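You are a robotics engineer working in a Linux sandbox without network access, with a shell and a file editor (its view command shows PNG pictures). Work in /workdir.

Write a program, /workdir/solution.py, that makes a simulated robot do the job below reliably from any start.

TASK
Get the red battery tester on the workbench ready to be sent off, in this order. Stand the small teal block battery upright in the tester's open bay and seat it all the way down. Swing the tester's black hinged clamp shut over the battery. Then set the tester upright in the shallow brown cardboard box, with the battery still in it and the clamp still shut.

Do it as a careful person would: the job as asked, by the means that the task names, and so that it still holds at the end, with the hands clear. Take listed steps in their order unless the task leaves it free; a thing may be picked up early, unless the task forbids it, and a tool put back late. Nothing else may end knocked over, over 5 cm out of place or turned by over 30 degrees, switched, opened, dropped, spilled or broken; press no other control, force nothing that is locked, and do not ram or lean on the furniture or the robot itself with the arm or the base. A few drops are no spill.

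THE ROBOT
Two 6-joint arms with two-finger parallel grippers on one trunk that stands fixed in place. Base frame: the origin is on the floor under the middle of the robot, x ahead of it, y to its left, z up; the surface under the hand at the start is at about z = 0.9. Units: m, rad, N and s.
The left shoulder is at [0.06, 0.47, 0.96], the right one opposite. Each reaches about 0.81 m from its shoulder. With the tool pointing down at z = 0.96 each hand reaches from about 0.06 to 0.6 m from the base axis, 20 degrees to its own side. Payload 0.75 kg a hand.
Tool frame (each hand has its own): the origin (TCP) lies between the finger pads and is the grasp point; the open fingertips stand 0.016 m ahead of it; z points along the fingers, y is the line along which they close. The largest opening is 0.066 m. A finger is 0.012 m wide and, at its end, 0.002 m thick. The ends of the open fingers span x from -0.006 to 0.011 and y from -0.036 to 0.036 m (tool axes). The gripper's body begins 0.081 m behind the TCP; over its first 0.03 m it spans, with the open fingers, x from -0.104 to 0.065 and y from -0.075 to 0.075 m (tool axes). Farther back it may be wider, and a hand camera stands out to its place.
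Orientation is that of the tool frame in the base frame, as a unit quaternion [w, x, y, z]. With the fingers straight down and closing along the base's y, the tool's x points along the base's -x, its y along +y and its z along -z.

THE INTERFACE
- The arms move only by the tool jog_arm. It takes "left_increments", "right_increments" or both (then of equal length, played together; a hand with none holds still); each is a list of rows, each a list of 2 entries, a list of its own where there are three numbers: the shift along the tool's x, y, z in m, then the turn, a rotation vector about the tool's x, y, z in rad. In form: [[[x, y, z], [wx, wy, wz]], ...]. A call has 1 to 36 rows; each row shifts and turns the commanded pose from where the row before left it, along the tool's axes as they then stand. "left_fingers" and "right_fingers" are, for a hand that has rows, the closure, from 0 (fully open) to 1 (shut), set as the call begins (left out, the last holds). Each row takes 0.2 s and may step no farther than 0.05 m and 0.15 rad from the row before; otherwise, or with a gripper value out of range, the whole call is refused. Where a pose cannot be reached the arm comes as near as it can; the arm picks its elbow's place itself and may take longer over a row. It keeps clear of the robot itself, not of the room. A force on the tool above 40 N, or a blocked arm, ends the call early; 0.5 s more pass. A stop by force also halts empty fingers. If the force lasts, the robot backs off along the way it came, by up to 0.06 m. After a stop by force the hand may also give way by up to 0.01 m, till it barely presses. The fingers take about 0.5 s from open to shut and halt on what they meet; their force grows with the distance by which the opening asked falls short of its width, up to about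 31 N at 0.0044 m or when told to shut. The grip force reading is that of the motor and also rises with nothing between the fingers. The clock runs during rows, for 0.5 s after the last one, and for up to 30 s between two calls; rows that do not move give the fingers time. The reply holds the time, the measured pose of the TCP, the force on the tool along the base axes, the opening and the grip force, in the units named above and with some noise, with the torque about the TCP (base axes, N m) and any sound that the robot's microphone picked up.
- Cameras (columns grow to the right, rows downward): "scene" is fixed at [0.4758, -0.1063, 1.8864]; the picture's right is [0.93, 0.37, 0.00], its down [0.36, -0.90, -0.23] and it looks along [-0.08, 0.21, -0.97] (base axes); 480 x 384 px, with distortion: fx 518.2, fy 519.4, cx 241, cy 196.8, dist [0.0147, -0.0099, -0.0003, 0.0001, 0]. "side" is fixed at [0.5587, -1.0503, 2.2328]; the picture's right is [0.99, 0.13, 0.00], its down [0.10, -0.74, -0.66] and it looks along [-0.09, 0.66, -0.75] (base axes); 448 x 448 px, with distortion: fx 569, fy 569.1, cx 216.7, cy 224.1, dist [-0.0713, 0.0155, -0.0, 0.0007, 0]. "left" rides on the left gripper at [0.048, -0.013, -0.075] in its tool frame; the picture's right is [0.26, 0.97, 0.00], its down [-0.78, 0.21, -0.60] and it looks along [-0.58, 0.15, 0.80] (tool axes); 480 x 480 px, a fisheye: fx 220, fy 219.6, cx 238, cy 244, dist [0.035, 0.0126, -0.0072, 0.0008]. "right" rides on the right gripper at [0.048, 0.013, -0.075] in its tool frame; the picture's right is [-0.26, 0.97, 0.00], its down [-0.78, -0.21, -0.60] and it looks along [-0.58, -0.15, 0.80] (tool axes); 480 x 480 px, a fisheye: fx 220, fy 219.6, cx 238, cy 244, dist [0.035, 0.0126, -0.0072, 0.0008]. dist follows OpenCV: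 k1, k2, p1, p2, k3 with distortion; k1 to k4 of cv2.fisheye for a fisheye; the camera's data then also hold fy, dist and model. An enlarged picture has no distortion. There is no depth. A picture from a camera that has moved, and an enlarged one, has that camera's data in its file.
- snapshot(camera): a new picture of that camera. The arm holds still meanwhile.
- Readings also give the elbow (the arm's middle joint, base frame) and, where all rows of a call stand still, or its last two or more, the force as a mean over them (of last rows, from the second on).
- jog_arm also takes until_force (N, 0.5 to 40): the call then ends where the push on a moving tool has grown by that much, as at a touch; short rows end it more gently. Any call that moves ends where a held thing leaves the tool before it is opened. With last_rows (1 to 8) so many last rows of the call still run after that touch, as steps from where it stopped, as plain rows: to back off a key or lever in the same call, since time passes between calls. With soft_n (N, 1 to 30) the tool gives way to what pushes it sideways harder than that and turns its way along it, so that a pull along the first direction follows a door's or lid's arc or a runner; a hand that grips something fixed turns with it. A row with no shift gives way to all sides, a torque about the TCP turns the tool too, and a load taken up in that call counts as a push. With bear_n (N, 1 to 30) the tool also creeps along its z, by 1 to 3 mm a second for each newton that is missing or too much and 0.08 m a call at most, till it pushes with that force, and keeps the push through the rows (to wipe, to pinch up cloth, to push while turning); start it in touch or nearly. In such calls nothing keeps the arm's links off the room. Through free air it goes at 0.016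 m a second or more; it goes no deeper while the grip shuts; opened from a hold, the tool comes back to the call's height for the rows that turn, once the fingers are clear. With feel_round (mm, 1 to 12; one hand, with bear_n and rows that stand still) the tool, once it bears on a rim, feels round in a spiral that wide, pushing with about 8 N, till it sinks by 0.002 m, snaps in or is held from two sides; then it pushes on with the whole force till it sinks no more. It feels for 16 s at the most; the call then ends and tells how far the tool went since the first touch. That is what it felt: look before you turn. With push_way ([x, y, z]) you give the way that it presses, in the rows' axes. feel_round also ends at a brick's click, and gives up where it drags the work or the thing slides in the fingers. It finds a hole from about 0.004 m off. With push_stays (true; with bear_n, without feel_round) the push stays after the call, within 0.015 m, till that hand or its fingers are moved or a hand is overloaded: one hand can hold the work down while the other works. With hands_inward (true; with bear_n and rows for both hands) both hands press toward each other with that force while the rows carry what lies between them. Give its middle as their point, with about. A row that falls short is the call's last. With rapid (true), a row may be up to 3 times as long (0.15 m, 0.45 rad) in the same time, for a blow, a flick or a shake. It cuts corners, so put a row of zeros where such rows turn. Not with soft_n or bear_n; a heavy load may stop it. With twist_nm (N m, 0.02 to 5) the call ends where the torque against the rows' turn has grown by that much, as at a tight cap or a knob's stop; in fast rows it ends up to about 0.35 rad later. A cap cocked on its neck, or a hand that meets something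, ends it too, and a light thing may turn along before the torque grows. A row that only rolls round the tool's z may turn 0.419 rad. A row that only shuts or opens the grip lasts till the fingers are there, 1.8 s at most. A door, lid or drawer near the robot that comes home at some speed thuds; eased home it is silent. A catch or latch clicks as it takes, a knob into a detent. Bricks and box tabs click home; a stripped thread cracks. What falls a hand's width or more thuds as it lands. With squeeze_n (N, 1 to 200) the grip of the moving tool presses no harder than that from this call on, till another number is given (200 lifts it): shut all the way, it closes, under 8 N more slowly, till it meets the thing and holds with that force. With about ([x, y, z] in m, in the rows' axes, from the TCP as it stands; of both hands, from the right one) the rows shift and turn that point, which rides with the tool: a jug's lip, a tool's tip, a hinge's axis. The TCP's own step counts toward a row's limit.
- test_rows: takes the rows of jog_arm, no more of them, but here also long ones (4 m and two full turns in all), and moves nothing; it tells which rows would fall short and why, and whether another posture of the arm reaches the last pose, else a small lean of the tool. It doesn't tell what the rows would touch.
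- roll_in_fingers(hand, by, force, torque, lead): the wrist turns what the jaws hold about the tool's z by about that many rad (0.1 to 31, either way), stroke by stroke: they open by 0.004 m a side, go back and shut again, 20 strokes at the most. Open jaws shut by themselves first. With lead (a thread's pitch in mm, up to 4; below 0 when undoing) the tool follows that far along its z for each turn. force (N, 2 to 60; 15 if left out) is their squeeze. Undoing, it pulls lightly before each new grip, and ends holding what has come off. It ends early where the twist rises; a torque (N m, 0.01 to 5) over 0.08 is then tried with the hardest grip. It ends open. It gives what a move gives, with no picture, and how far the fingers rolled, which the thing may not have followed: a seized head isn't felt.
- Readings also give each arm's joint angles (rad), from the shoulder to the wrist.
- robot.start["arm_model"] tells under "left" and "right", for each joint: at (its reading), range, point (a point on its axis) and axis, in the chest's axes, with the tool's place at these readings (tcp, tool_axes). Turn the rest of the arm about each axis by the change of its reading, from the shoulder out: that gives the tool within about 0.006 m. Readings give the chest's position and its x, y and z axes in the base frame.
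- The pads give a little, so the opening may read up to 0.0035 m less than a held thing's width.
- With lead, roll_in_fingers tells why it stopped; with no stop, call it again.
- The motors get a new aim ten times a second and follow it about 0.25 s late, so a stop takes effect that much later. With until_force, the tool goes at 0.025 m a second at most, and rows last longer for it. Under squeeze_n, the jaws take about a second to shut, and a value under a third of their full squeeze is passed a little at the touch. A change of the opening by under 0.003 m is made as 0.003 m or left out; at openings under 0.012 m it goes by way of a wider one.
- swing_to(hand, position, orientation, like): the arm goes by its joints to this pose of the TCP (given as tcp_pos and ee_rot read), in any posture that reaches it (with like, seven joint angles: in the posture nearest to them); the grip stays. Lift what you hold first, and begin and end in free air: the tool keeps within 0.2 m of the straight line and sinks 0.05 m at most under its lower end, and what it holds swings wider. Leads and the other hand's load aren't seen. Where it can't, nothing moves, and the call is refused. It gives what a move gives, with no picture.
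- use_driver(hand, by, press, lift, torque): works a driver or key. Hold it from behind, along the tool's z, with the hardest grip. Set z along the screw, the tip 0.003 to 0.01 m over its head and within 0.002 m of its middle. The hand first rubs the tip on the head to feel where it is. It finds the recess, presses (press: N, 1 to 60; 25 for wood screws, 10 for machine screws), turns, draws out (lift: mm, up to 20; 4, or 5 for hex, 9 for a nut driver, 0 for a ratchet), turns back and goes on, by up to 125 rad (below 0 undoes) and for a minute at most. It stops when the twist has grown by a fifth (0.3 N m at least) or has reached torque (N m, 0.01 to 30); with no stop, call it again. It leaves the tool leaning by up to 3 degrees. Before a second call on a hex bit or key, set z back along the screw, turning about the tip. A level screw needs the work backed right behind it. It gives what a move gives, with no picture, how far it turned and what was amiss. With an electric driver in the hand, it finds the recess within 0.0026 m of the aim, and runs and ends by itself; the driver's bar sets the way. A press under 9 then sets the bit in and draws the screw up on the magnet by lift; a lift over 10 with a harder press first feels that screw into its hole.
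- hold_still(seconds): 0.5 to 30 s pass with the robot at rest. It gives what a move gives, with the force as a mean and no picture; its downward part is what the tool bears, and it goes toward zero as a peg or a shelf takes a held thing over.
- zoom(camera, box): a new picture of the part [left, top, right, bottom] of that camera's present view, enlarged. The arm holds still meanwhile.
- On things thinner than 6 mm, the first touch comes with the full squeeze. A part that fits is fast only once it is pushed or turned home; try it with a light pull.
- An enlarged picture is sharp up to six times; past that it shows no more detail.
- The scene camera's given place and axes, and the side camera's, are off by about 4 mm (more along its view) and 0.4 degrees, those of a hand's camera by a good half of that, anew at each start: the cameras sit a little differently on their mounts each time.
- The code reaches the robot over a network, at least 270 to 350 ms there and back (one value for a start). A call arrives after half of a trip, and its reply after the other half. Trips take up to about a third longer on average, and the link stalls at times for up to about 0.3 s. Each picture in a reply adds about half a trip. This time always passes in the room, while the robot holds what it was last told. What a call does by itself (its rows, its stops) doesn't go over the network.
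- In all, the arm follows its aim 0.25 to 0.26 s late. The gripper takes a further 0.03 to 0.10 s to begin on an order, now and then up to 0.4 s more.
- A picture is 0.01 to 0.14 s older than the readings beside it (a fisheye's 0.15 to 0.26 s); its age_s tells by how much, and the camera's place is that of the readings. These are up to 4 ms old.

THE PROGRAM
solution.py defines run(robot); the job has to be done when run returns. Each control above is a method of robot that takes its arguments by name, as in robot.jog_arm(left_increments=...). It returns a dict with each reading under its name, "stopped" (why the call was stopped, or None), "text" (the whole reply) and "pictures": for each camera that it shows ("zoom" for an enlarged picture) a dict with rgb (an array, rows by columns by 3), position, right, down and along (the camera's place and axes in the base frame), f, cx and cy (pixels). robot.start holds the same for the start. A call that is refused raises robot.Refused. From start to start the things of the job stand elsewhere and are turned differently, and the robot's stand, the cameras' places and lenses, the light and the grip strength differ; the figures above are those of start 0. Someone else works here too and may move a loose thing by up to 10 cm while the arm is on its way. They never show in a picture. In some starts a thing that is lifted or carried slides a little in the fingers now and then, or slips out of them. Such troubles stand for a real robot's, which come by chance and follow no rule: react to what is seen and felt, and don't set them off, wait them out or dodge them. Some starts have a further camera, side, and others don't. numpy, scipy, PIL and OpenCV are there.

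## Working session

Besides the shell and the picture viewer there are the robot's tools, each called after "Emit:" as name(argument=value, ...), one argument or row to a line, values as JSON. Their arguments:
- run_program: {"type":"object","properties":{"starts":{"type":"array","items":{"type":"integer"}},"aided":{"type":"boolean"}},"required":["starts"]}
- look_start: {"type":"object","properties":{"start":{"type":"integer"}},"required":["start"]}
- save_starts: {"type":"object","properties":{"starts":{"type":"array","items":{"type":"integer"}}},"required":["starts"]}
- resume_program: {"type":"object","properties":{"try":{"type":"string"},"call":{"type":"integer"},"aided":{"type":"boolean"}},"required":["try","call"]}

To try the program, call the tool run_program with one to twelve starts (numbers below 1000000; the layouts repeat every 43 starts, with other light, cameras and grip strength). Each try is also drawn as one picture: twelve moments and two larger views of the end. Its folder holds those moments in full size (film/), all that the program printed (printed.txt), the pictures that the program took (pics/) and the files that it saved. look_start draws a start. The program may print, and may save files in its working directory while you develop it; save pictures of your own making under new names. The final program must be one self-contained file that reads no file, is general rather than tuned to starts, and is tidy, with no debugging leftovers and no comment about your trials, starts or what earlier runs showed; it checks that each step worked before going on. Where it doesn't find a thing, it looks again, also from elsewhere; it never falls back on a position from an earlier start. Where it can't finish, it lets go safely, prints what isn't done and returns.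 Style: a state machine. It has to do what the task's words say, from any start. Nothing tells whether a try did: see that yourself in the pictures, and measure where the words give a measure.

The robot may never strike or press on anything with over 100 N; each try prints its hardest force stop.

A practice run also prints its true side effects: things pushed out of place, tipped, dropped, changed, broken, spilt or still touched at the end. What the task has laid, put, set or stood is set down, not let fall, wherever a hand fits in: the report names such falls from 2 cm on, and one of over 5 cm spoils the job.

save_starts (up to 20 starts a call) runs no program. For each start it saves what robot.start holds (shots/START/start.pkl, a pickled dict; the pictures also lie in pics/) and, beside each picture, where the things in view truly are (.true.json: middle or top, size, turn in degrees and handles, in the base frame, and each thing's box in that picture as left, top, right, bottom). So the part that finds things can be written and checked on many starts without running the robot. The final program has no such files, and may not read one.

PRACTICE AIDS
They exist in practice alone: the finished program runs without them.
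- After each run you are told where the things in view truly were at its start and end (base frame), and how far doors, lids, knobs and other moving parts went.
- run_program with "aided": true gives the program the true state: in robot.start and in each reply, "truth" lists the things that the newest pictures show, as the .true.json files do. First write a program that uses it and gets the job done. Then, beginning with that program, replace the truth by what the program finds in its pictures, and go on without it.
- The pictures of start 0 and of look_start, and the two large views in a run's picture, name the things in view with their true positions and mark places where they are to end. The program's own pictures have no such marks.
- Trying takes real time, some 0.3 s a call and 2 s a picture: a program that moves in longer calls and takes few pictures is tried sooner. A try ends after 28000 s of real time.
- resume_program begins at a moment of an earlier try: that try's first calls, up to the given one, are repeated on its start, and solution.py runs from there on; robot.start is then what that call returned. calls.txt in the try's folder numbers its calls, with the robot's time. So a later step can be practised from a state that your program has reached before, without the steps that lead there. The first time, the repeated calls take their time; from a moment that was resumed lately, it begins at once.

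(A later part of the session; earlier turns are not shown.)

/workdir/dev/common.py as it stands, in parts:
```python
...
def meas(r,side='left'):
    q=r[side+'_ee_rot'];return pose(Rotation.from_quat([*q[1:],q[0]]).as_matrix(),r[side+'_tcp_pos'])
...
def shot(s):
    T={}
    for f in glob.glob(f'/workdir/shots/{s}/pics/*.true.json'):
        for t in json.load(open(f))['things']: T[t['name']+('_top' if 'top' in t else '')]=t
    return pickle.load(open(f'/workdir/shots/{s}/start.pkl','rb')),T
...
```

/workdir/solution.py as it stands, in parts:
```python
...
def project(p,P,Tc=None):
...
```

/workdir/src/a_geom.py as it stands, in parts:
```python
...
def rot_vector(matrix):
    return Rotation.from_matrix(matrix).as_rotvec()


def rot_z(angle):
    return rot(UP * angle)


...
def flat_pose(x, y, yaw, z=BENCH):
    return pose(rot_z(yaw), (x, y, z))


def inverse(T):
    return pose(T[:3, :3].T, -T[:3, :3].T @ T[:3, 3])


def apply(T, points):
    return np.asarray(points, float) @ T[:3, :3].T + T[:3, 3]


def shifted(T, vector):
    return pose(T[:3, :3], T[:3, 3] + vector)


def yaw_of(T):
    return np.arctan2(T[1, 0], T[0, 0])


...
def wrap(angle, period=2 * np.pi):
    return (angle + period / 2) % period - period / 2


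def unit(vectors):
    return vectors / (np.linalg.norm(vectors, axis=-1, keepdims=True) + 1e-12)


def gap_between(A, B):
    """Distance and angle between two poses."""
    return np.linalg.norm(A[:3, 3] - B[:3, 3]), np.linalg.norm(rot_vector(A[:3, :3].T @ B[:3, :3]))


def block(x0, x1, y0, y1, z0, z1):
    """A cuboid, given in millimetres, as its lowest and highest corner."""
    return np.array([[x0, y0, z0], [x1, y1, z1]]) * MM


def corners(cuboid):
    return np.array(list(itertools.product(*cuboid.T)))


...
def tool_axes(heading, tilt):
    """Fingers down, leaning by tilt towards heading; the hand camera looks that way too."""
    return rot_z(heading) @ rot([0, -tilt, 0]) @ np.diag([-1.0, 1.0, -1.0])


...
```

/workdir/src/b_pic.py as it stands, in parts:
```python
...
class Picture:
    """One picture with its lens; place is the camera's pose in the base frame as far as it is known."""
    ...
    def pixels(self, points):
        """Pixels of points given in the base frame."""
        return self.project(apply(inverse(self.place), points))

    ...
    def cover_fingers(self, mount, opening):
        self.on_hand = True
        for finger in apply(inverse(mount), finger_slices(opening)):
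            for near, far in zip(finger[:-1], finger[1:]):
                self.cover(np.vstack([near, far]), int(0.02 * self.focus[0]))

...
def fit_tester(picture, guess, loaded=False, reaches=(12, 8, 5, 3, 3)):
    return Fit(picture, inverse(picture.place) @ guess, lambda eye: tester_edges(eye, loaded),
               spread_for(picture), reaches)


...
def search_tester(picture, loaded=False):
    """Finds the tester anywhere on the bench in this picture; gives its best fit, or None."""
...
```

```bash
cd /workdir; cat > src/c_arm.py <<'E'

# ---------------------------------------------------------------- the arm

class Trouble(Exception):
    """A step did not work."""


class Reach:
    """Closed-form joint angles of the left arm, elbow up, for telling what it reaches."""

    def __init__(self, start):
        model = start["arm_model"]["left"]
        chest = pose(np.array(start["chest axes"], float).T, start["chest position"])
        self.shoulder, elbow, wrist, tcp = apply(chest, [model["point"][i] for i in (1, 3, 5)] + [model["tcp"]])
        self.upper, self.lower, self.hand = np.linalg.norm([elbow - self.shoulder, wrist - elbow, tcp - wrist], axis=1)
        used = [0, 1, 3, 4, 5, 6]
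        self.limits = np.array(model["range"], float)[used]
        self.zero = np.zeros(6)
        now = self.joints(chest @ pose(np.array(model["tool_axes"], float).T, model["tcp"]))[0]
        self.zero[1:3] = (np.array(model["at"], float)[used] - now)[1:3]

    def bearing(self, point):
        return np.arctan2(point[1] - self.shoulder[1], point[0] - self.shoulder[0])

    def distance(self, point):
        return np.linalg.norm(np.asarray(point)[:2] - self.shoulder[:2])

    def joints(self, T):
        """Joint angles, and how much farther the wrist could go from the shoulder."""
        wrist = T[:3, 3] - self.hand * T[:3, 2]
        bearing, out, high = self.bearing(wrist), self.distance(wrist), wrist[2] - self.shoulder[2]
        span = np.hypot(out, high)
        bend = np.arccos(np.clip((span ** 2 - self.upper ** 2 - self.lower ** 2) / (2 * self.upper * self.lower), -1, 1))
        rise = np.arctan2(high, out) + np.arctan2(self.lower * np.sin(bend), self.upper + self.lower * np.cos(bend))
        c, s = np.cos(bearing), np.sin(bearing)
        forearm = np.array([c * np.cos(rise - bend), s * np.cos(rise - bend), np.sin(rise - bend)])
        level, pitch_axis = np.array([-s, c, 0]), unit(np.cross(forearm, T[:3, 2]))
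        twist = np.arctan2(-np.cross(level, pitch_axis) @ forearm, level @ pitch_axis)
        roll = np.arctan2(pitch_axis @ T[:3, 0], pitch_axis @ T[:3, 1])
        pitch = np.arccos(np.clip(forearm @ T[:3, 2], -1, 1))
        return np.array([-bearing, -rise, bend, twist, pitch, -roll]) + self.zero, self.upper + self.lower - span

    def room(self, T):
        """How much is left before a limit, in metres; a joint counts with 0.1 m for each radian."""
        angles, stretch = self.joints(T)
        spare = np.minimum(angles - self.limits[:, 0], self.limits[:, 1] - angles)
        return min(stretch, 0.1 * spare.min(), 0.1 * (angles[4] - 0.25), 0.1 * (1.5 - abs(angles[3])))

    def path(self, A, B, step, turn):
        """Poses on a straight line from A to B; the tool rolls the way round that its joint allows."""
        ends = []
        for T in (A, B):
            axis = np.cross(-UP, T[:3, 2])
            swing = unit(axis) * np.arctan2(np.linalg.norm(axis), -T[2, 2])
            ahead = rot(-swing) @ -T[:3, 0]
            ends.append(np.r_[T[:3, 3], swing, np.arctan2(ahead[1], ahead[0])])
        roll = self.joints(A)[0][5] - self.joints(B)[0][5] + self.bearing(B[:3, 3]) - self.bearing(A[:3, 3])
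        ends[1][6] = ends[0][6] - roll + wrap(ends[1][6] - ends[0][6] + roll)
        change = ends[1] - ends[0]
        count = int(max(np.linalg.norm(change[:3]) / step, np.linalg.norm(change[3:]) / turn)) + 1
        states = ends[0] + np.outer(np.arange(1, count + 1) / count, change)
        return [pose(rot(s[3:6]) @ tool_axes(s[6], 0), s[:3]) for s in states]


class Hand:
    """The left hand. Its poses are true ones: the readings plus the error that the camera has shown."""

    def __init__(self, robot):
        self.robot, self.reply = robot, robot.start
        self.reach = Reach(robot.start)
        self.aim = self.reading
        self.skew, self.sag = np.zeros(3), 0.0
        self.mount = inverse(self.reading) @ Picture(robot.start["pictures"]["left"]).place
        self.lens = Picture(robot.start["pictures"]["left"])

    @property
    def reading(self):
        w, x, y, z = self.reply["left_ee_rot"]
        return pose(Rotation.from_quat([x, y, z, w]).as_matrix(), self.reply["left_tcp_pos"])

    @property
    def opening(self):
        return self.reply["left_opening"]

    @property
    def force(self):
        return np.array(self.reply["left_contact_force"], float)

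    def corrected(self, T, way=1):
        error = rot_z(self.reach.bearing(T[:3, 3])) @ self.skew
        return pose(rot(way * error) @ T[:3, :3], T[:3, 3] + way * self.sag * UP)

    @property
    def pose(self):
        return self.corrected(self.reading)

    def level_by(self, picture, seen):
        """Corrects the hand's lean and height from a thing that stands level on the bench."""
        thing = picture.place @ seen
        fix = np.cross(thing[:3, 2], UP)
        self.skew = self.skew + rot_z(-self.reach.bearing(self.reading[:3, 3])) @ fix
        self.sag += BENCH - (self.pose @ self.mount @ seen)[2, 3]
        picture.place = self.pose @ self.mount

    def play(self, poses, opening=None, **options):
        """Sends the commanded pose through these poses, given as the motors read them."""
        if opening is not None:
            options["left_fingers"] = float(np.clip(1 - opening / WIDEST, 0, 1))
        for first in range(0, len(poses), 36):
            rows = []
            for T in poses[first:first + 36]:
                step = inverse(self.aim) @ T
                rows.append([step[:3, 3].tolist(), rot_vector(step[:3, :3]).tolist()])
                self.aim = T
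            self.reply = self.robot.jog_arm(left_increments=rows, **options)
            self.note("play")
            if self.reply["stopped"]:
                self.aim = self.reading
                return False
        return True

    def note(self, tag):
        pass

    def move(self, *targets, step=0.03, turn=0.12, **options):
        poses = [self.aim]
        for T in targets:
            poses += self.reach.path(poses[-1], self.corrected(T, -1), step, turn)
        return self.play(poses[1:], **options)

    def nudge(self, target, step=0.01, gain=1.0, **options):
        """Moves the commanded pose by what the hand lacks to the target, keeping what friction takes."""
        wanted, now = self.corrected(target, -1), self.reading
        turn = rot(gain * rot_vector(wanted[:3, :3] @ now[:3, :3].T))
        goal = pose(turn @ self.aim[:3, :3], self.aim[:3, 3] + gain * (wanted[:3, 3] - now[:3, 3]))
        return self.play(self.reach.path(self.aim, goal, step, 0.06), **options)

    def settle(self, target, within=1.2 * MM, tries=6):
        for _ in range(tries):
            distance, angle = gap_between(self.pose, target)
            if distance < within and angle < 1.2 * DEG:
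                return True
            if not self.nudge(target, gain=0.8):
                return False
        return gap_between(self.pose, target)[0] < 2 * within

    def grip(self, opening, rows=4, **options):
        return self.play([self.aim] * rows, opening, **options)

    def look(self, points=None):
        """A picture from the hand's camera: the whole view, or enlarged around these points."""
        if points is None:
            data = self.robot.snapshot(camera="left")["pictures"]["left"]
        else:
            at = self.lens.project(apply(inverse(self.pose @ self.mount), points))
            data = self.robot.zoom(camera="left", box=frame_around(at, self.lens.size, 45, 150))["pictures"]["zoom"]
        picture = Picture(data)
        picture.place = self.pose @ self.mount
        picture.cover_fingers(self.mount, self.opening)
        return picture


WIDEST = 0.066


def frame_around(pixels, size, least, most):
    middle = (pixels.min(0) + pixels.max(0)) / 2
    half = np.clip(np.ptp(pixels, axis=0).max() / 2 + 12, least, most)
    middle = np.clip(middle, half, size - half)
    return [int(v) for v in (*(middle - half), *(middle + half))]

E
cat > dev/dbg.py <<'E'

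import pickle
np.set_printoptions(precision=4,suppress=True,linewidth=170)
LOG=[];VERB=[1]
def truth(r): return {t['name']+('_top' if 'top' in t else ''):t for t in r.get('truth',[])}
def tpose(t): return flat_pose(*(t.get('centre') or t['top'])[:2],t['yaw']*DEG)
def _note(s,tag):
    r=s.reply;M=s.reading
    extra=[l for l in r['text'].split('\n') if not l.startswith(('left_','right_','chest','clock')) and 'joints allow' not in l]
    tr=truth(r);o=''
    for k in('battery tester','block battery'):
        if k in tr:o+=f" {k[-6:]} {tr[k]['centre']} {tr[k]['yaw']} {tr[k]['tilt']}"
    if 'battery tester contact clamp' in tr:o+=f" cl {tr['battery tester contact clamp']['now']}"
    if VERB[0]:print(f"  . {r['clock']} p",s.pose[:3,3],'lag',np.round((M[:3,3]-s.aim[:3,3])*1e3,1),'F',r['left_contact_force'],'op',r['left_opening'],r['left_finger_force'],o,r['stopped'] or '',extra or '')
Hand.note=_note
E
cat > dev/e3.py <<'E'
def sight(H,T):
    pic=H.look(apply(T,np.vstack([corners(CASE),corners(POST)])));F=fit_tester(pic,T)
    if F.share<.75:F=search_tester(pic)
    H.level_by(pic,F.seen);P=F.pose
    print('sight',round(F.share,2),F.count,P[:3,3],round(yaw_of(P)/DEG,1),'skew',H.skew/DEG,'sag',round(H.sag*1e3,1));return flat_pose(*P[:2,3],yaw_of(P))
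def shots(robot,P):
    for c in('scene','side'):
        p=Picture(robot.start['pictures'][c]);robot.zoom(camera=c,box=frame_around(p.pixels(P+corners(block(-80,80,-80,80,0,80))),p.size,30,100))
def run(robot):
    H=Hand(robot);T=tpose(truth(robot.start)['battery tester'])
    print(H.reach.joints(H.reading),robot.start['left_joint angles'])
    az=H.reach.bearing(T[:3,3]);u=rot_z(az)[:,0]
    H.move(pose(tool_axes(az,.25),T[:3,3]-u*.11+UP*.18));T=sight(H,T);T=sight(H,T)
    head=yaw_of(T)+np.pi/2
    if abs(wrap(head-az))>np.pi/2: head+=np.pi
    d=H.reach.distance(apply(T,SEAT));tilt=(0.45 if d>.55 else 0.0)
    R=tool_axes(head,tilt);tip=np.array([.003,0,.016])
    def at(p,R=R): return pose(R,apply(T,p)-R@tip)
    arc=lambda a,r=.05:HINGE+[0,-r*np.cos(a*DEG),r*np.sin(a*DEG)]
    Rc=tool_axes(az,0.5 if d>.55 else 0.1)
    H.move(shifted(H.pose,UP*0.0),at([.034,.02,.175],Rc),at([.034,.115,.17],Rc),opening=0.004)
    H.move(at([.034,.115,.125],Rc));H.settle(at([.034,.115,.125],Rc),3*MM)
    for a in(120,100,80,60,40,20,10,5):
        H.nudge(at(arc(a),Rc),step=.005)
    shots(robot,T[:3,3])
    H.move(at([.034,.01,.13],Rc));H.move(at([.034,.02,.11])@pose(EYE,[0,0,-.01]),opening=.066)
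    G=at([.034,.018,.034]);H.move(G@pose(EYE,[0,0,-.04]));T=sight(H,T)
    G=at([.034,.018,.034]);H.settle(G@pose(EYE,[0,0,-.02]));T=sight(H,T);G=at([.034,.018,.034]);H.nudge(G);H.settle(G);T=sight(H,T)
    print('tip in tester',apply(inverse(T)@H.pose,tip))
    H.grip(0,6);
    def inhand():
        pic=H.look(apply(H.pose@held,corners(CASE)));F=fit_tester(pic,H.pose@held);D=inverse(held)@inverse(H.pose)@F.pose
        print('inhand',round(F.share,2),F.count,D[:3,3]*1e3,rot_vector(D[:3,:3])/DEG)
    held=inverse(H.pose)@T;inhand()
    G=H.pose;H.move(shifted(G,UP*.03-u*.02),step=.005);inhand();H.move(shifted(G,UP*.06-u*.06),step=.01);inhand();shots(robot,(H.pose@held)[:3,3])
    H.grip(None,20);inhand()
    H.move(shifted(G,UP*.01),step=.01);H.move(shifted(G,-UP*.005),step=.003);H.grip(.066)
E
cat src/[a-c]_*.py dev/dbg.py dev/e3.py > solution.py; python3 - <<'E'
import sys;sys.path.insert(0,'dev')
from common import *
st,T=shot(0);R=Reach(st);print(R.joints(meas(st)),st['left_joint angles'],R.upper,R.lower,R.hand)
for r in pickle.load(open('runs/005_start0/log.pkl','rb'))[2::2]+pickle.load(open('runs/006_start0/log.pkl','rb'))[-2:]: print(R.joints(meas(r['arm']))[0],r['arm']['left_joint angles'])
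A=pose(tool_axes(2.0,.2),[.45,.2,1]);B=pose(tool_axes(-2.9,.2),[.45,.2,1])
print([round(R.joints(T)[0][5],1) for T in R.path(A,B,.03,.5)])
E
```

```text
(array([ 0.8645,  0.138 ,  1.0112, -0.0007,  2.0023,  0.8642]), np.float64(0.049648971345537696)) [0.864, 0.138, 0.0, 1.011, 0.0, 2.005, 0.864] 0.30583645956621974 0.2999971499864624 0.19971374514539553
[0.5812 0.3229 0.9477 0.0058 1.8756 0.0051] [0.581, 0.325, 0.0, 0.946, 0.005, 1.878, 0.005]
[ 0.5788  0.3229  1.088   0.0058  1.5243 -0.004 ] [0.578, 0.323, 0.0, 1.087, 0.007, 1.527, -0.005]
[ 0.5797  0.3235  1.1081  0.0018  1.5065 -0.7945] [0.579, 0.325, 0.0, 1.107, 0.002, 1.508, -0.798]
[0.5794 0.3241 1.1083 0.0041 1.5089 0.7951] [0.579, 0.325, 0.0, 1.107, 0.005, 1.513, 0.794]
[ 0.5779  0.1156  1.6405  0.0063  1.0146 -0.0042] [0.578, 0.113, 0.0, 1.642, 0.005, 1.014, -0.003]
[ 0.5753  0.1846  1.3768  0.0097  1.0868 -0.0066] [0.576, 0.183, 0.0, 1.379, 0.009, 1.086, -0.007]
[ 0.5755  0.316   0.9679  0.0054  1.854  -0.0051] [0.576, 0.314, 0.0, 0.97, 0.005, 1.854, -0.005]
[ 0.5755  0.316   0.9679  0.0054  1.854  -0.0051] [0.576, 0.314, 0.0, 0.97, 0.005, 1.854, -0.005]
[ 0.6002  0.2935  1.6112 -3.0275  0.2829  2.7277] [0.6, 0.291, 0.0, 1.613, -3.023, 0.281, 2.723]
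[ 0.6004  0.2934  1.6144 -3.0601  0.2917  1.1942] [0.6, 0.293, 0.0, 1.616, -3.051, 0.295, 1.187]
[np.float64(2.1), np.float64(1.6), np.float64(1.1), np.float64(0.6), np.float64(0.1), np.float64(-0.3), np.float64(-0.8), np.float64(-1.3), np.float64(-1.8), np.float64(-2.3)]
```

```bash
cd /workdir; python3 - <<'E'
s=open('src/c_arm.py').read()
s=s.replace("""        roll = self.joints(A)[0][5] - self.joints(B)[0][5] + self.bearing(B[:3, 3]) - self.bearing(A[:3, 3])
        ends[1][6] = ends[0][6] - roll + wrap(ends[1][6] - ends[0][6] + roll)
""","""        roll = self.joints(B)[0][5] - self.joints(A)[0][5] + self.bearing(B[:3, 3]) - self.bearing(A[:3, 3])
        ends[1][6] = ends[0][6] + roll + wrap(ends[1][6] - ends[0][6] - roll)
""")
open('src/c_arm.py','w').write(s)
E
cat src/[a-c]_*.py dev/dbg.py dev/e3.py > solution.py
```

```text
(no output)
```

Emit:
run_program(
  starts=[3],
  aided=true,
)

```text
start 3: the program ran to its end; ended at 68 s after 50 calls; force stops 0; side effects: none; picture: runs/007_start3/film.png
truly, at the start (base frame, m): block battery middle [0.39, 0.203, 0.924], turned 133.0 degrees; battery tester bay top [0.554, 0.16, 0.93], turned -174.0 degrees; battery tester contact clamp middle [0.594, 0.164, 1.016], turned to 115.0 degrees (shut 0.0, open 115.0); battery tester middle [0.526, 0.191, 0.939], turned -84.0 degrees; ornament box top [0.5, -0.05, 0.904], turned -180.0 degrees; empty can middle [0.4, -0.45, 0.961], turned -90.0 degrees; battery tester test button middle [0.508, 0.155, 0.938], slid to -0.0 (shut 0.0, open 0.004); pool water tester read button middle [0.537, 0.45, 0.943], slid to -0.0 (shut 0.0, open 0.004); ornament box middle [0.5, -0.05, 0.93], turned -180.0 degrees
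truly, at the end (base frame, m): block battery middle [0.365, 0.195, 0.925], turned 102.0 degrees; battery tester bay top [0.496, 0.166, 0.93], turned -169.0 degrees; battery tester contact clamp middle [0.531, 0.173, 1.017], turned to 106.6 degrees (shut 0.0, open 115.0); battery tester middle [0.465, 0.195, 0.939], turned -79.0 degrees; ornament box top [0.5, -0.05, 0.904], turned -180.0 degrees; battery tester test button middle [0.45, 0.157, 0.938], slid to -0.0 (shut 0.0, open 0.004); ornament box middle [0.5, -0.05, 0.93], turned -180.0 degrees; empty can middle [0.4, -0.45, 0.961], turned -90.0 degrees; test vial middle [0.68, 0.33, 0.931], turned -180.0 degrees; battery drawer middle [0.497, 0.35, 0.742], slid to 0.0 (shut 0.0, open 0.4); pool water tester read button middle [0.537, 0.45, 0.943], slid to -0.0 (shut 0.0, open 0.004); pool water tester middle [0.6, 0.45, 0.922], turned -90.0 degrees; pool water tester light cap middle [0.637, 0.45, 0.973], turned to -0.0 degrees (shut 0.0, open 110.0); pool test drawer middle [0.497, -0.15, 0.742], slid to 0.0 (shut 0.0, open 0.4)
truly, parts that move: battery tester contact clamp turns from 0 (shut) to 115 (open) degrees: 115 at the start, 101 to 115 on the way, 106.6 at the end; battery tester test button slides from 0 (shut) to 4 (open) mm: -0 at the start, -0 to -0 on the way, -0 at the end; pool water tester read button slides from 0 (shut) to 4 (open) mm: -0 at the start, -0 to -0 on the way, -0 at the end; pool water tester light cap turns from 0 (shut) to 110 (open) degrees: -0 at the start, -0 to -0 on the way, -0 at the end; battery drawer slides from 0 (shut) to 400 (open) mm: 0 at the start, 0 to 0 on the way, 0 at the end; pool test drawer slides from 0 (shut) to 400 (open) mm: 0 at the start, 0 to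 0 on the way, 0 at the end
-39.   -0.9   6.1] F [15.8, -13.5, 10.3] op 0.0654 0.1  tester [0.502, 0.192, 0.939] -72.0 0 attery [0.39, 0.203, 0.924] 133.0 0 cl 101.0  
  . 42.6 p [0.5266 0.1586 0.9488] lag [-37.2  -1.4   5.3] F [16.4, -14.1, 7.8] op 0.0653 0.0  tester [0.502, 0.193, 0.939] -72.0 0 attery [0.39, 0.203, 0.924] 133.0 0 cl 101.0  
  . 43.6 p [0.5253 0.1594 0.9488] lag [-36.6  -1.    4.6] F [16.8, -13.7, 6.8] op 0.0654 0.0  tester [0.5, 0.194, 0.939] -71.0 0 attery [0.39, 0.203, 0.924] 133.0 0 cl 101.4  
  . 44.7 p [0.5238 0.1604 0.949 ] lag [-37.3   0.1   4.1] F [11.8, -9.7, 4.8] op 0.0654 0.2  tester [0.499, 0.194, 0.939] -71.0 0 attery [0.39, 0.203, 0.924] 133.0 0 cl 102.0  
  . 45.7 p [0.5235 0.1606 0.9491] lag [-37.9   1.3   3.6] F [6.2, -4.7, 3.2] op 0.0654 0.0  tester [0.498, 0.194, 0.939] -71.0 0 attery [0.39, 0.203, 0.924] 133.0 0 cl 102.0  
sight 0.82 262 [0.4988 0.1905 0.9   ] -73.9 skew [-0.5361  0.3312  0.    ] sag -0.8
tip in tester [0.0365 0.0195 0.0332]
  . 48.4 p [0.5224 0.1604 0.9493] lag [-39.    1.1   3.9] F [14.7, -14.0, 9.1] op 0.0423 33.5  tester [0.498, 0.191, 0.939] -73.0 0 attery [0.39, 0.203, 0.924] 133.0 0 cl 102.7  
inhand 0.8 229 [ 3.407  -1.934   0.1323] [-0.2358 -0.3436 -2.2106]
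  . 52.5 p [0.4638 0.1734 0.9635] lag [-41.4   2.7 -15.8] F [17.3, -15.1, -1.5] op 0.0406 27.9  tester [0.445, 0.207, 0.953] -78.0 1 attery [0.383, 0.201, 0.924] 124.0 1 cl 103.9  
inhand 0.87 240 [ 2.5366  3.4492 -0.3226] [ 0.6545 -0.9185 -7.409 ]
  . 55.0 p [0.4311 0.1925 0.9951] lag [-39.8   1.3 -14.2] F [15.4, -13.2, -2.6] op 0.0406 27.2  tester [0.412, 0.226, 0.985] -78.0 2 attery [0.365, 0.195, 0.925] 102.0 17 cl 104.0  
inhand 0.87 238 [ 2.5766  3.5107 -0.3291] [ 0.7466 -0.9548 -7.4411]
  . 61.3 p [0.429  0.193  0.9955] lag [-41.9   1.8 -13.8] F [11.1, -8.8, -3.4] op 0.0406 27.7  tester [0.41, 0.227, 0.985] -78.0 2 attery [0.365, 0.195, 0.925] 102.0 19 cl 104.1  
inhand 0.85 232 [ 2.593   3.5991 -0.3685] [ 0.823  -0.9803 -7.4756]
  . 64.2 p [0.4768 0.1647 0.9599] lag [-45.6   4.3   0.6] F [-13.6, 12.6, -4.5] op 0.0406 27.4  tester [0.458, 0.198, 0.949] -78.0 3 attery [0.365, 0.195, 0.925] 102.0 19 cl 104.2  
  . 66.2 p [0.4812 0.1611 0.9531] lag [-41.2   0.7   8.8] F [2.1, -3.5, 7.3] op 0.0406 27.3  tester [0.463, 0.195, 0.942] -79.0 2 attery [0.365, 0.195, 0.925] 102.0 19 cl 104.3  
  . 68.0 p [0.481  0.1611 0.9524] lag [-41.4   0.7   8.1] F [-2.5, 2.0, 4.6] op 0.0655 0.1  tester [0.465, 0.195, 0.939] -79.0 0 attery [0.365, 0.195, 0.925] 102.0 19 cl 106.6
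```

```bash
cd /workdir; sed -e 's/ attery.* cl / cl /' runs/007_start3/printed.txt | head -32 | cut -c1-330
```

```text
(array([ 0.8576,  0.0025,  1.2956, -0.0007,  1.8535,  0.8574]), np.float64(0.08936670591560514)) [0.857, 0.003, 0.0, 1.295, 0.0, 1.854, 0.857]
  . 2.0 p [0.4299 0.2482 1.0863] lag [-1.7  0.7  6.3] F [1.4, -1.6, 6.7] op 0.066 0.1  tester [0.526, 0.191, 0.939] -84.0 0 cl 115.0  
sight 0.9 325 [0.5219 0.1824 0.9   ] -86.8 skew [-0.0496  1.4736  0.    ] sag -1.8
sight 0.91 327 [0.5217 0.1825 0.9   ] -86.8 skew [-0.0603  1.487   0.    ] sag -2.3
  . 6.3 p [0.5987 0.1559 1.0807] lag [-35.4  -1.7  -4.8] F [-10.9, 5.4, -1.7] op 0.0034 0.0  tester [0.526, 0.191, 0.939] -84.0 0 cl 115.0  ['left hand out of reach, approached as far as the arm can: row 9 (row 9: the arm is stretched; short by 0.011 m and 0.0 rad)']
  . 7.5 p [0.6041 0.1533 1.0287] lag [-30.   -4.3 -11.8] F [28.8, -17.0, 11.2] op 0.0034 0.2  tester [0.533, 0.191, 0.945] -83.0 6 cl 115.0  
  . 9.2 p [0.6227 0.1578 1.048 ] lag [-35.4  -3.2  -1.9] F [-13.3, 6.3, -4.1] op 0.0034 0.2  tester [0.542, 0.187, 0.939] -72.0 0 cl 115.0  
  . 10.4 p [0.6306 0.158  1.0462] lag [-36.6  -2.8   2.3] F [-12.0, 5.9, -1.9] op 0.0032 0.0  tester [0.546, 0.188, 0.939] -70.0 0 cl 115.0  
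  . 11.5 p [0.6307 0.1581 1.0469] lag [-39.3  -2.3   7.6] F [-10.7, 3.8, -0.4] op 0.0032 0.1  tester [0.546, 0.188, 0.94] -70.0 0 cl 115.0  ['left hand out of reach, approached as far as the arm can: row 1 (row 1: the arm is stretched; short by 0.006 m and 0.017 rad)']
  . 12.5 p [0.6316 0.1587 1.0421] lag [-41.1  -1.3   7.9] F [-15.1, 7.9, -3.0] op 0.0034 0.0  tester [0.548, 0.188, 0.939] -68.0 0 cl 114.8  ['left hand out of reach, approached as far as the arm can: row 1 (row 1: the arm is stretched; short by 0.003 m and 0.017 rad)']
  . 13.6 p [0.6323 0.1602 1.0415] lag [-42.4   1.2   8.6] F [-13.2, 7.7, -4.1] op 0.0034 0.1  tester [0.549, 0.189, 0.939] -67.0 0 cl 113.7  
  . 14.6 p [0.6332 0.1602 1.0407] lag [-42.9   3.3   8.6] F [6.2, -2.8, 7.7] op 0.0034 0.0  tester [0.548, 0.189, 0.939] -67.0 0 cl 115.0  
  . 17.1 p [0.601  0.1577 1.0378] lag [-39.    5.5   2.6] F [27.4, -13.8, 15.3] op 0.0035 1.1  tester [0.521, 0.19, 0.939] -70.0 0 cl 115.0  
  . 18.9 p [0.5798 0.1532 1.038 ] lag [-40.1   4.1  -9.1] F [27.7, -17.3, 10.7] op 0.0034 0.0  tester [0.503, 0.191, 0.939] -72.0 0 cl 110.1  
  . 20.7 p [0.5617 0.1526 1.0446] lag [-41.9   3.2 -14.2] F [25.3, -15.1, 7.6] op 0.0034 0.0  tester [0.502, 0.192, 0.939] -72.0 0 cl 101.0  
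  . 22.2 p [0.5476 0.1531 1.0449] lag [-41.5   3.6 -13.1] F [22.6, -14.5, 6.3] op 0.0034 0.0  tester [0.502, 0.192, 0.939] -72.0 0 cl 101.0  
  . 23.8 p [0.5342 0.151  1.0325] lag [-41.3   2.7 -13.2] F [21.6, -15.1, 4.1] op 0.0034 0.2  tester [0.502, 0.192, 0.939] -72.0 0 cl 101.0  
  . 25.5 p [0.525  0.1515 1.0181] lag [-41.6   2.7 -12.7] F [20.9, -14.5, 3.6] op 0.0034 0.1  tester [0.502, 0.192, 0.939] -72.0 0 cl 101.0  
  . 26.7 p [0.5223 0.151  1.0095] lag [-42.3   2.4 -12.3] F [19.2, -12.9, 5.4] op 0.0034 0.0  tester [0.502, 0.192, 0.939] -72.0 0 cl 101.0  
  . 27.7 p [0.5222 0.1514 1.0073] lag [-42.5   2.6  -9.9] F [11.9, -7.5, 0.5] op 0.0034 0.0  tester [0.502, 0.192, 0.939] -72.0 0 cl 101.0  
  . 29.9 p [0.4875 0.1539 1.0352] lag [-41.8   2.2 -10.3] F [16.9, -11.1, 2.5] op 0.0034 0.0  tester [0.502, 0.192, 0.939] -72.0 0 cl 101.0  
  . 31.9 p [0.4886 0.155  1.0392] lag [-46.4   5.9   4.5] F [-14.0, 14.7, -7.8] op 0.0657 0.0  tester [0.502, 0.192, 0.939] -72.0 0 cl 101.0  
  . 33.1 p [0.4782 0.1519 0.9892] lag [-41.7   3.6   3.5] F [5.9, -5.8, 5.3] op 0.0657 0.1  tester [0.502, 0.192, 0.939] -72.0 0 cl 101.0  
sight 0.83 268 [0.5023 0.1851 0.9   ] -74.5 skew [-0.0865  0.1546  0.    ] sag -2.1
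  . 35.6 p [0.5049 0.1541 0.9732] lag [-45.1   2.2   4.6] F [-15.9, 12.8, -5.5] op 0.0657 0.0  tester [0.502, 0.192, 0.939] -72.0 0 cl 101.0  
  . 36.6 p [0.5136 0.156  0.9695] lag [-45.2   2.2   5.3] F [-16.1, 13.0, -5.0] op 0.0657 0.0  tester [0.502, 0.192, 0.939] -72.0 0 cl 101.0  
  . 37.6 p [0.5152 0.1559 0.9675] lag [-45.4   1.8   4.8] F [-17.3, 15.3, -4.5] op 0.0657 0.0  tester [0.502, 0.192, 0.939] -72.0 0 cl 101.0  
sight 0.93 331 [0.5021 0.1874 0.9   ] -74.6 skew [-0.1852  0.3069  0.    ] sag -0.7
  . 39.6 p [0.5255 0.1585 0.951 ] lag [-44.1   1.1   6.1] F [-13.8, 10.4, -1.0] op 0.0657 0.0  tester [0.502, 0.192, 0.939] -72.0 0 cl 101.0  
  . 40.6 p [0.5276 0.1576 0.9511] lag [-41.   -0.4   7.2] F [4.7, -4.4, 6.0] op 0.0657 0.1  tester [0.502, 0.192, 0.939] -72.0 0 cl 101.0  
  . 41.6 p [0.5269 0.1583 0.9489] lag [-39.   -0.9   6.1] F [15.8, -13.5, 10.3] op 0.0654 0.1  tester [0.502, 0.192, 0.939] -72.0 0 cl 101.0  
  . 42.6 p [0.5266 0.1586 0.9488] lag [-37.2  -1.4   5.3] F [16.4, -14.1, 7.8] op 0.0653 0.0  tester [0.502, 0.193, 0.939] -72.0 0 cl 101.0  
```

View /workdir/runs/007_start3/film.png

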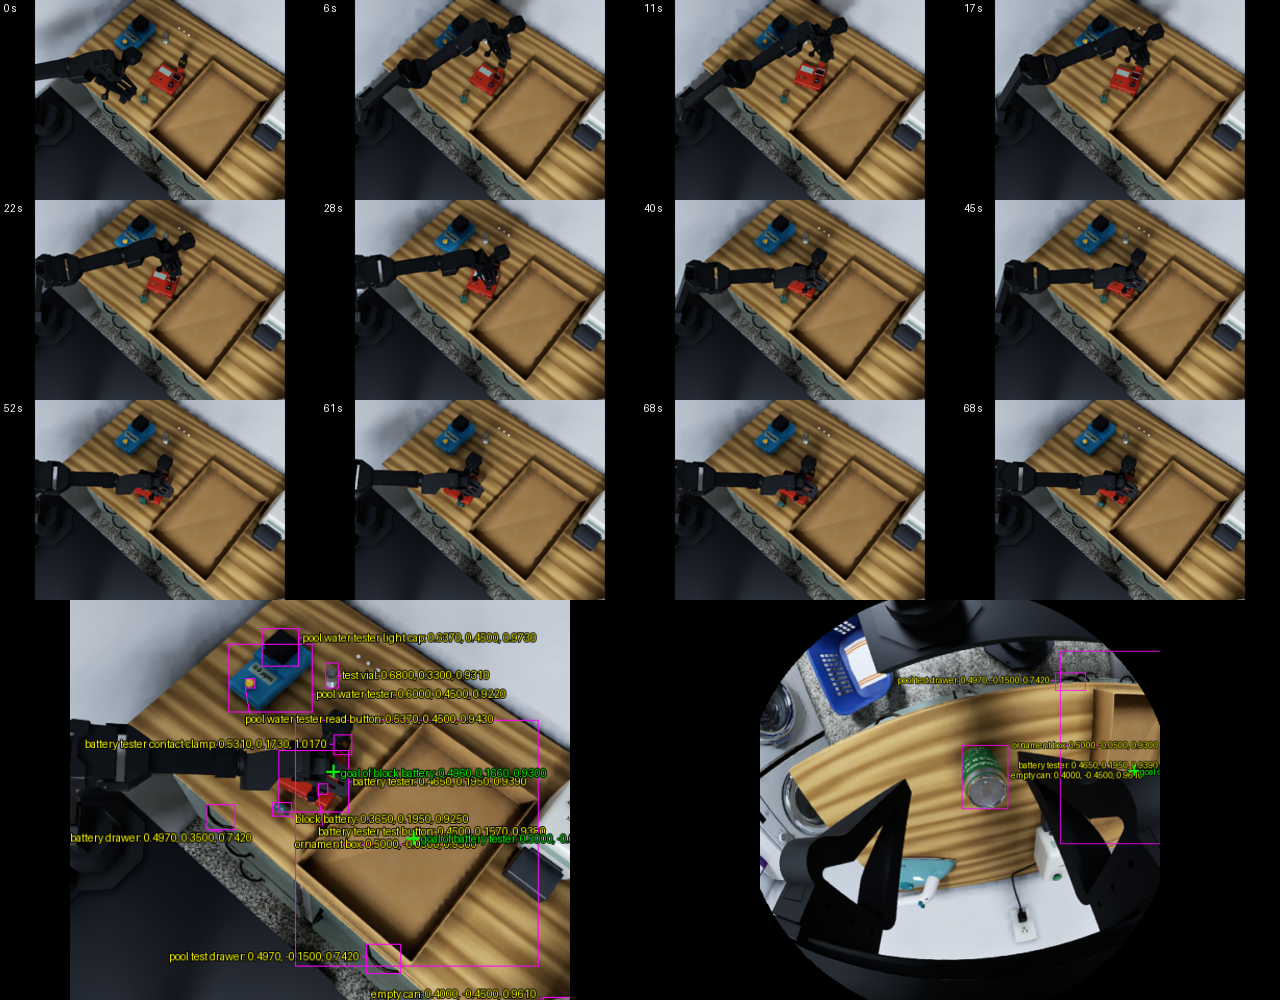

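```bash
cd /workdir; python3 - <<'E'
s=open('src/c_arm.py').read()
s=s.replace("""            if self.reply["stopped"]:
""","""            if self.reply["stopped"] or "out of reach" in self.reply["text"]:
""")
open('src/c_arm.py','w').write(s)
s=open('dev/dbg.py').read()
s=s.replace("LOG=[]","""import builtins
_F=open('dbg.txt','w')
def dprint(*a): builtins.print(*a,file=_F,flush=True)
LOG=[]""").replace("VERB[0]:print(","VERB[0]:dprint(")
open('dev/dbg.py','w').write(s)
E
cat > dev/e4.py <<'E'
print=dprint
def sight(H,T):
    pic=H.look(apply(T,np.vstack([corners(CASE),corners(POST)])));F=fit_tester(pic,T)
    if F.share<.75:F=search_tester(pic)
    H.level_by(pic,F.seen);P=F.pose
    print('sight',round(F.share,2),F.count,P[:3,3],round(yaw_of(P)/DEG,1),'skew',H.skew/DEG,'sag',round(H.sag*1e3,1));return flat_pose(*P[:2,3],yaw_of(P))
def shots(robot,P):
    for c in('scene','side'):
        p=Picture(robot.start['pictures'][c]);robot.zoom(camera=c,box=frame_around(p.pixels(P+corners(block(-60,60,-60,60,0,120))),p.size,30,100))
def run(robot):
    H=Hand(robot);T=tpose(truth(robot.start)['battery tester'])
    az=H.reach.bearing(T[:3,3]);u=rot_z(az)[:,0]
    H.move(pose(tool_axes(az,.15),T[:3,3]-u*.09+UP*.2));T=sight(H,T);T=sight(H,T)
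    head=yaw_of(T)+np.pi/2;B=abs(wrap(head-az))>2.3
    Rc=tool_axes(head+np.pi,.6) if B else tool_axes(head+np.pi,0)
    tip=np.array([.003,0,.016])
    def at(y,z): return pose(Rc,apply(T,[.034,y*MM,z*MM])-Rc@tip)
    arc=lambda a,r=52:(53-r*np.cos(a*DEG),85+r*np.sin(a*DEG))
    H.move(at(110,175),opening=0.004);H.settle(at(110,175),3*MM);T=sight(H,T)
    H.move(at(105,118));H.settle(at(105,118),2*MM)
    path=[arc(a) for a in (125,110,95,80,65,50,35,20,10,3)] if B else [(88,118),(72,124),(55,130),(42,134),(30,134),(12,125),(3,110),(0,98),(0,88)]
    for p in path:
        H.nudge(at(*p),step=.004)
        if p is path[3]:shots(robot,T[:3,3])
    H.nudge(at(0,130));H.grip(.066);T=sight(H,T);shots(robot,T[:3,3])
E
cat src/[a-c]_*.py dev/dbg.py dev/e4.py > solution.py
```

```text
(no output)
```

Emit:
run_program(
  starts=[5,6],
  aided=true,
)

```text
start 5: the program ran to its end; ended at 37 s after 27 calls; force stops 0; side effects: none; picture: runs/008_start5/film.png
truly, at the start (base frame, m): block battery middle [0.388, 0.272, 0.924], turned -10.0 degrees; battery tester bay top [0.437, 0.144, 0.93], turned -81.0 degrees; battery tester contact clamp middle [0.43, 0.184, 1.016], turned to 115.0 degrees (shut 0.0, open 115.0); battery tester middle [0.407, 0.114, 0.939], turned 9.0 degrees; ornament box top [0.5, -0.1, 0.904], turned -180.0 degrees; empty can middle [0.4, -0.5, 0.961], turned -90.0 degrees; battery tester test button middle [0.444, 0.098, 0.938], slid to -0.0 (shut 0.0, open 0.004); pool water tester read button middle [0.537, 0.4, 0.943], slid to -0.0 (shut 0.0, open 0.004); pool water tester middle [0.6, 0.4, 0.922], turned -90.0 degrees; pool water tester light cap middle [0.637, 0.4, 0.973], turned to -0.0 degrees (shut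 0.0, open 110.0); test vial middle [0.68, 0.28, 0.931], turned -180.0 degrees; battery drawer middle [0.497, 0.3, 0.742], slid to 0.0 (shut 0.0, open 0.4)
truly, at the end (base frame, m): block battery middle [0.388, 0.272, 0.924], turned -10.0 degrees; battery tester bay top [0.435, 0.143, 0.93], turned -81.0 degrees; battery tester contact clamp middle [0.436, 0.138, 0.983], turned to -0.0 degrees (shut 0.0, open 115.0); battery tester middle [0.405, 0.113, 0.939], turned 9.0 degrees; ornament box top [0.5, -0.1, 0.904], turned -180.0 degrees; battery tester test button middle [0.443, 0.097, 0.938], slid to -0.0 (shut 0.0, open 0.004); empty can middle [0.4, -0.5, 0.961], turned -90.0 degrees; ornament box middle [0.5, -0.1, 0.93], turned -180.0 degrees; test vial middle [0.68, 0.28, 0.931], turned -180.0 degrees; pool water tester read button middle [0.537, 0.4, 0.943], slid to -0.0 (shut 0.0, open 0.004); pool water tester middle [0.6, 0.4, 0.922], turned -90.0 degrees; battery drawer middle [0.497, 0.3, 0.742], slid to 0.0 (shut 0.0, open 0.4); pool water tester light cap middle [0.637, 0.4, 0.973], turned to -0.0 degrees (shut 0.0, open 110.0); test tablet middle [0.78, 0.22, 0.902], turned -180.0 degrees; pool test drawer middle [0.497, -0.2, 0.742], slid to 0.0 (shut 0.0, open 0.4)
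truly, parts that move: battery tester contact clamp turns from 0 (shut) to 115 (open) degrees: 115 at the start, -0 to 115 on the way, -0 at the end; battery tester test button slides from 0 (shut) to 4 (open) mm: -0 at the start, -0 to -0 on the way, -0 at the end; pool water tester read button slides from 0 (shut) to 4 (open) mm: -0 at the start, -0 to -0 on the way, -0 at the end; pool water tester light cap turns from 0 (shut) to 110 (open) degrees: -0 at the start, -0 to -0 on the way, -0 at the end; battery drawer slides from 0 (shut) to 400 (open) mm: 0 at the start, 0 to 0 on the way, 0 at the end; pool test drawer slides from 0 (shut) to 400 (open) mm: 0 at the start, 0 to 0 on the way, 0 at the end

start 6: the program ran to its end; ended at 35 s after 25 calls; force stops 0; side effects: none; picture: runs/008_start6/film.png
truly, at the start (base frame, m): block battery middle [0.384, 0.3, 0.924], turned 42.0 degrees; battery tester bay top [0.402, 0.167, 0.93], turned -8.0 degrees; battery tester contact clamp middle [0.362, 0.173, 1.016], turned to 115.0 degrees (shut 0.0, open 115.0); battery tester middle [0.422, 0.13, 0.939], turned 82.0 degrees; ornament box top [0.5, -0.1, 0.904], turned -180.0 degrees; empty can middle [0.4, -0.5, 0.961], turned -90.0 degrees; battery tester test button middle [0.449, 0.161, 0.938], slid to -0.0 (shut 0.0, open 0.004); pool water tester read button middle [0.537, 0.4, 0.943], slid to -0.0 (shut 0.0, open 0.004); pool water tester light cap middle [0.637, 0.4, 0.973], turned to -0.0 degrees (shut 0.0, open 110.0); pool water tester middle [0.6, 0.4, 0.922], turned -90.0 degrees
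truly, at the end (base frame, m): block battery middle [0.384, 0.3, 0.924], turned 42.0 degrees; battery tester bay top [0.403, 0.168, 0.93], turned -8.0 degrees; battery tester contact clamp middle [0.408, 0.167, 0.983], turned to -0.0 degrees (shut 0.0, open 115.0); battery tester middle [0.423, 0.131, 0.939], turned 82.0 degrees; ornament box top [0.5, -0.1, 0.904], turned -180.0 degrees; battery tester test button middle [0.449, 0.161, 0.938], slid to -0.0 (shut 0.0, open 0.004); empty can middle [0.4, -0.5, 0.961], turned -90.0 degrees; pool water tester read button middle [0.537, 0.4, 0.943], slid to -0.0 (shut 0.0, open 0.004); test vial middle [0.68, 0.28, 0.931], turned -180.0 degrees; ornament box middle [0.5, -0.1, 0.93], turned -180.0 degrees; pool water tester middle [0.6, 0.4, 0.922], turned -90.0 degrees; battery drawer middle [0.497, 0.3, 0.742], slid to 0.0 (shut 0.0, open 0.4); pool water tester light cap middle [0.637, 0.4, 0.973], turned to -0.0 degrees (shut 0.0, open 110.0)
truly, parts that move: battery tester contact clamp turns from 0 (shut) to 115 (open) degrees: 115 at the start, -0 to 115 on the way, -0 at the end; battery tester test button slides from 0 (shut) to 4 (open) mm: -0 at the start, -0 to -0 on the way, -0 at the end; pool water tester read button slides from 0 (shut) to 4 (open) mm: -0 at the start, -0 to -0 on the way, -0 at the end; pool water tester light cap turns from 0 (shut) to 110 (open) degrees: -0 at the start, -0 to -0 on the way, -0 at the end; battery drawer slides from 0 (shut) to 400 (open) mm: 0 at the start, 0 to 0 on the way, 0 at the end
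```

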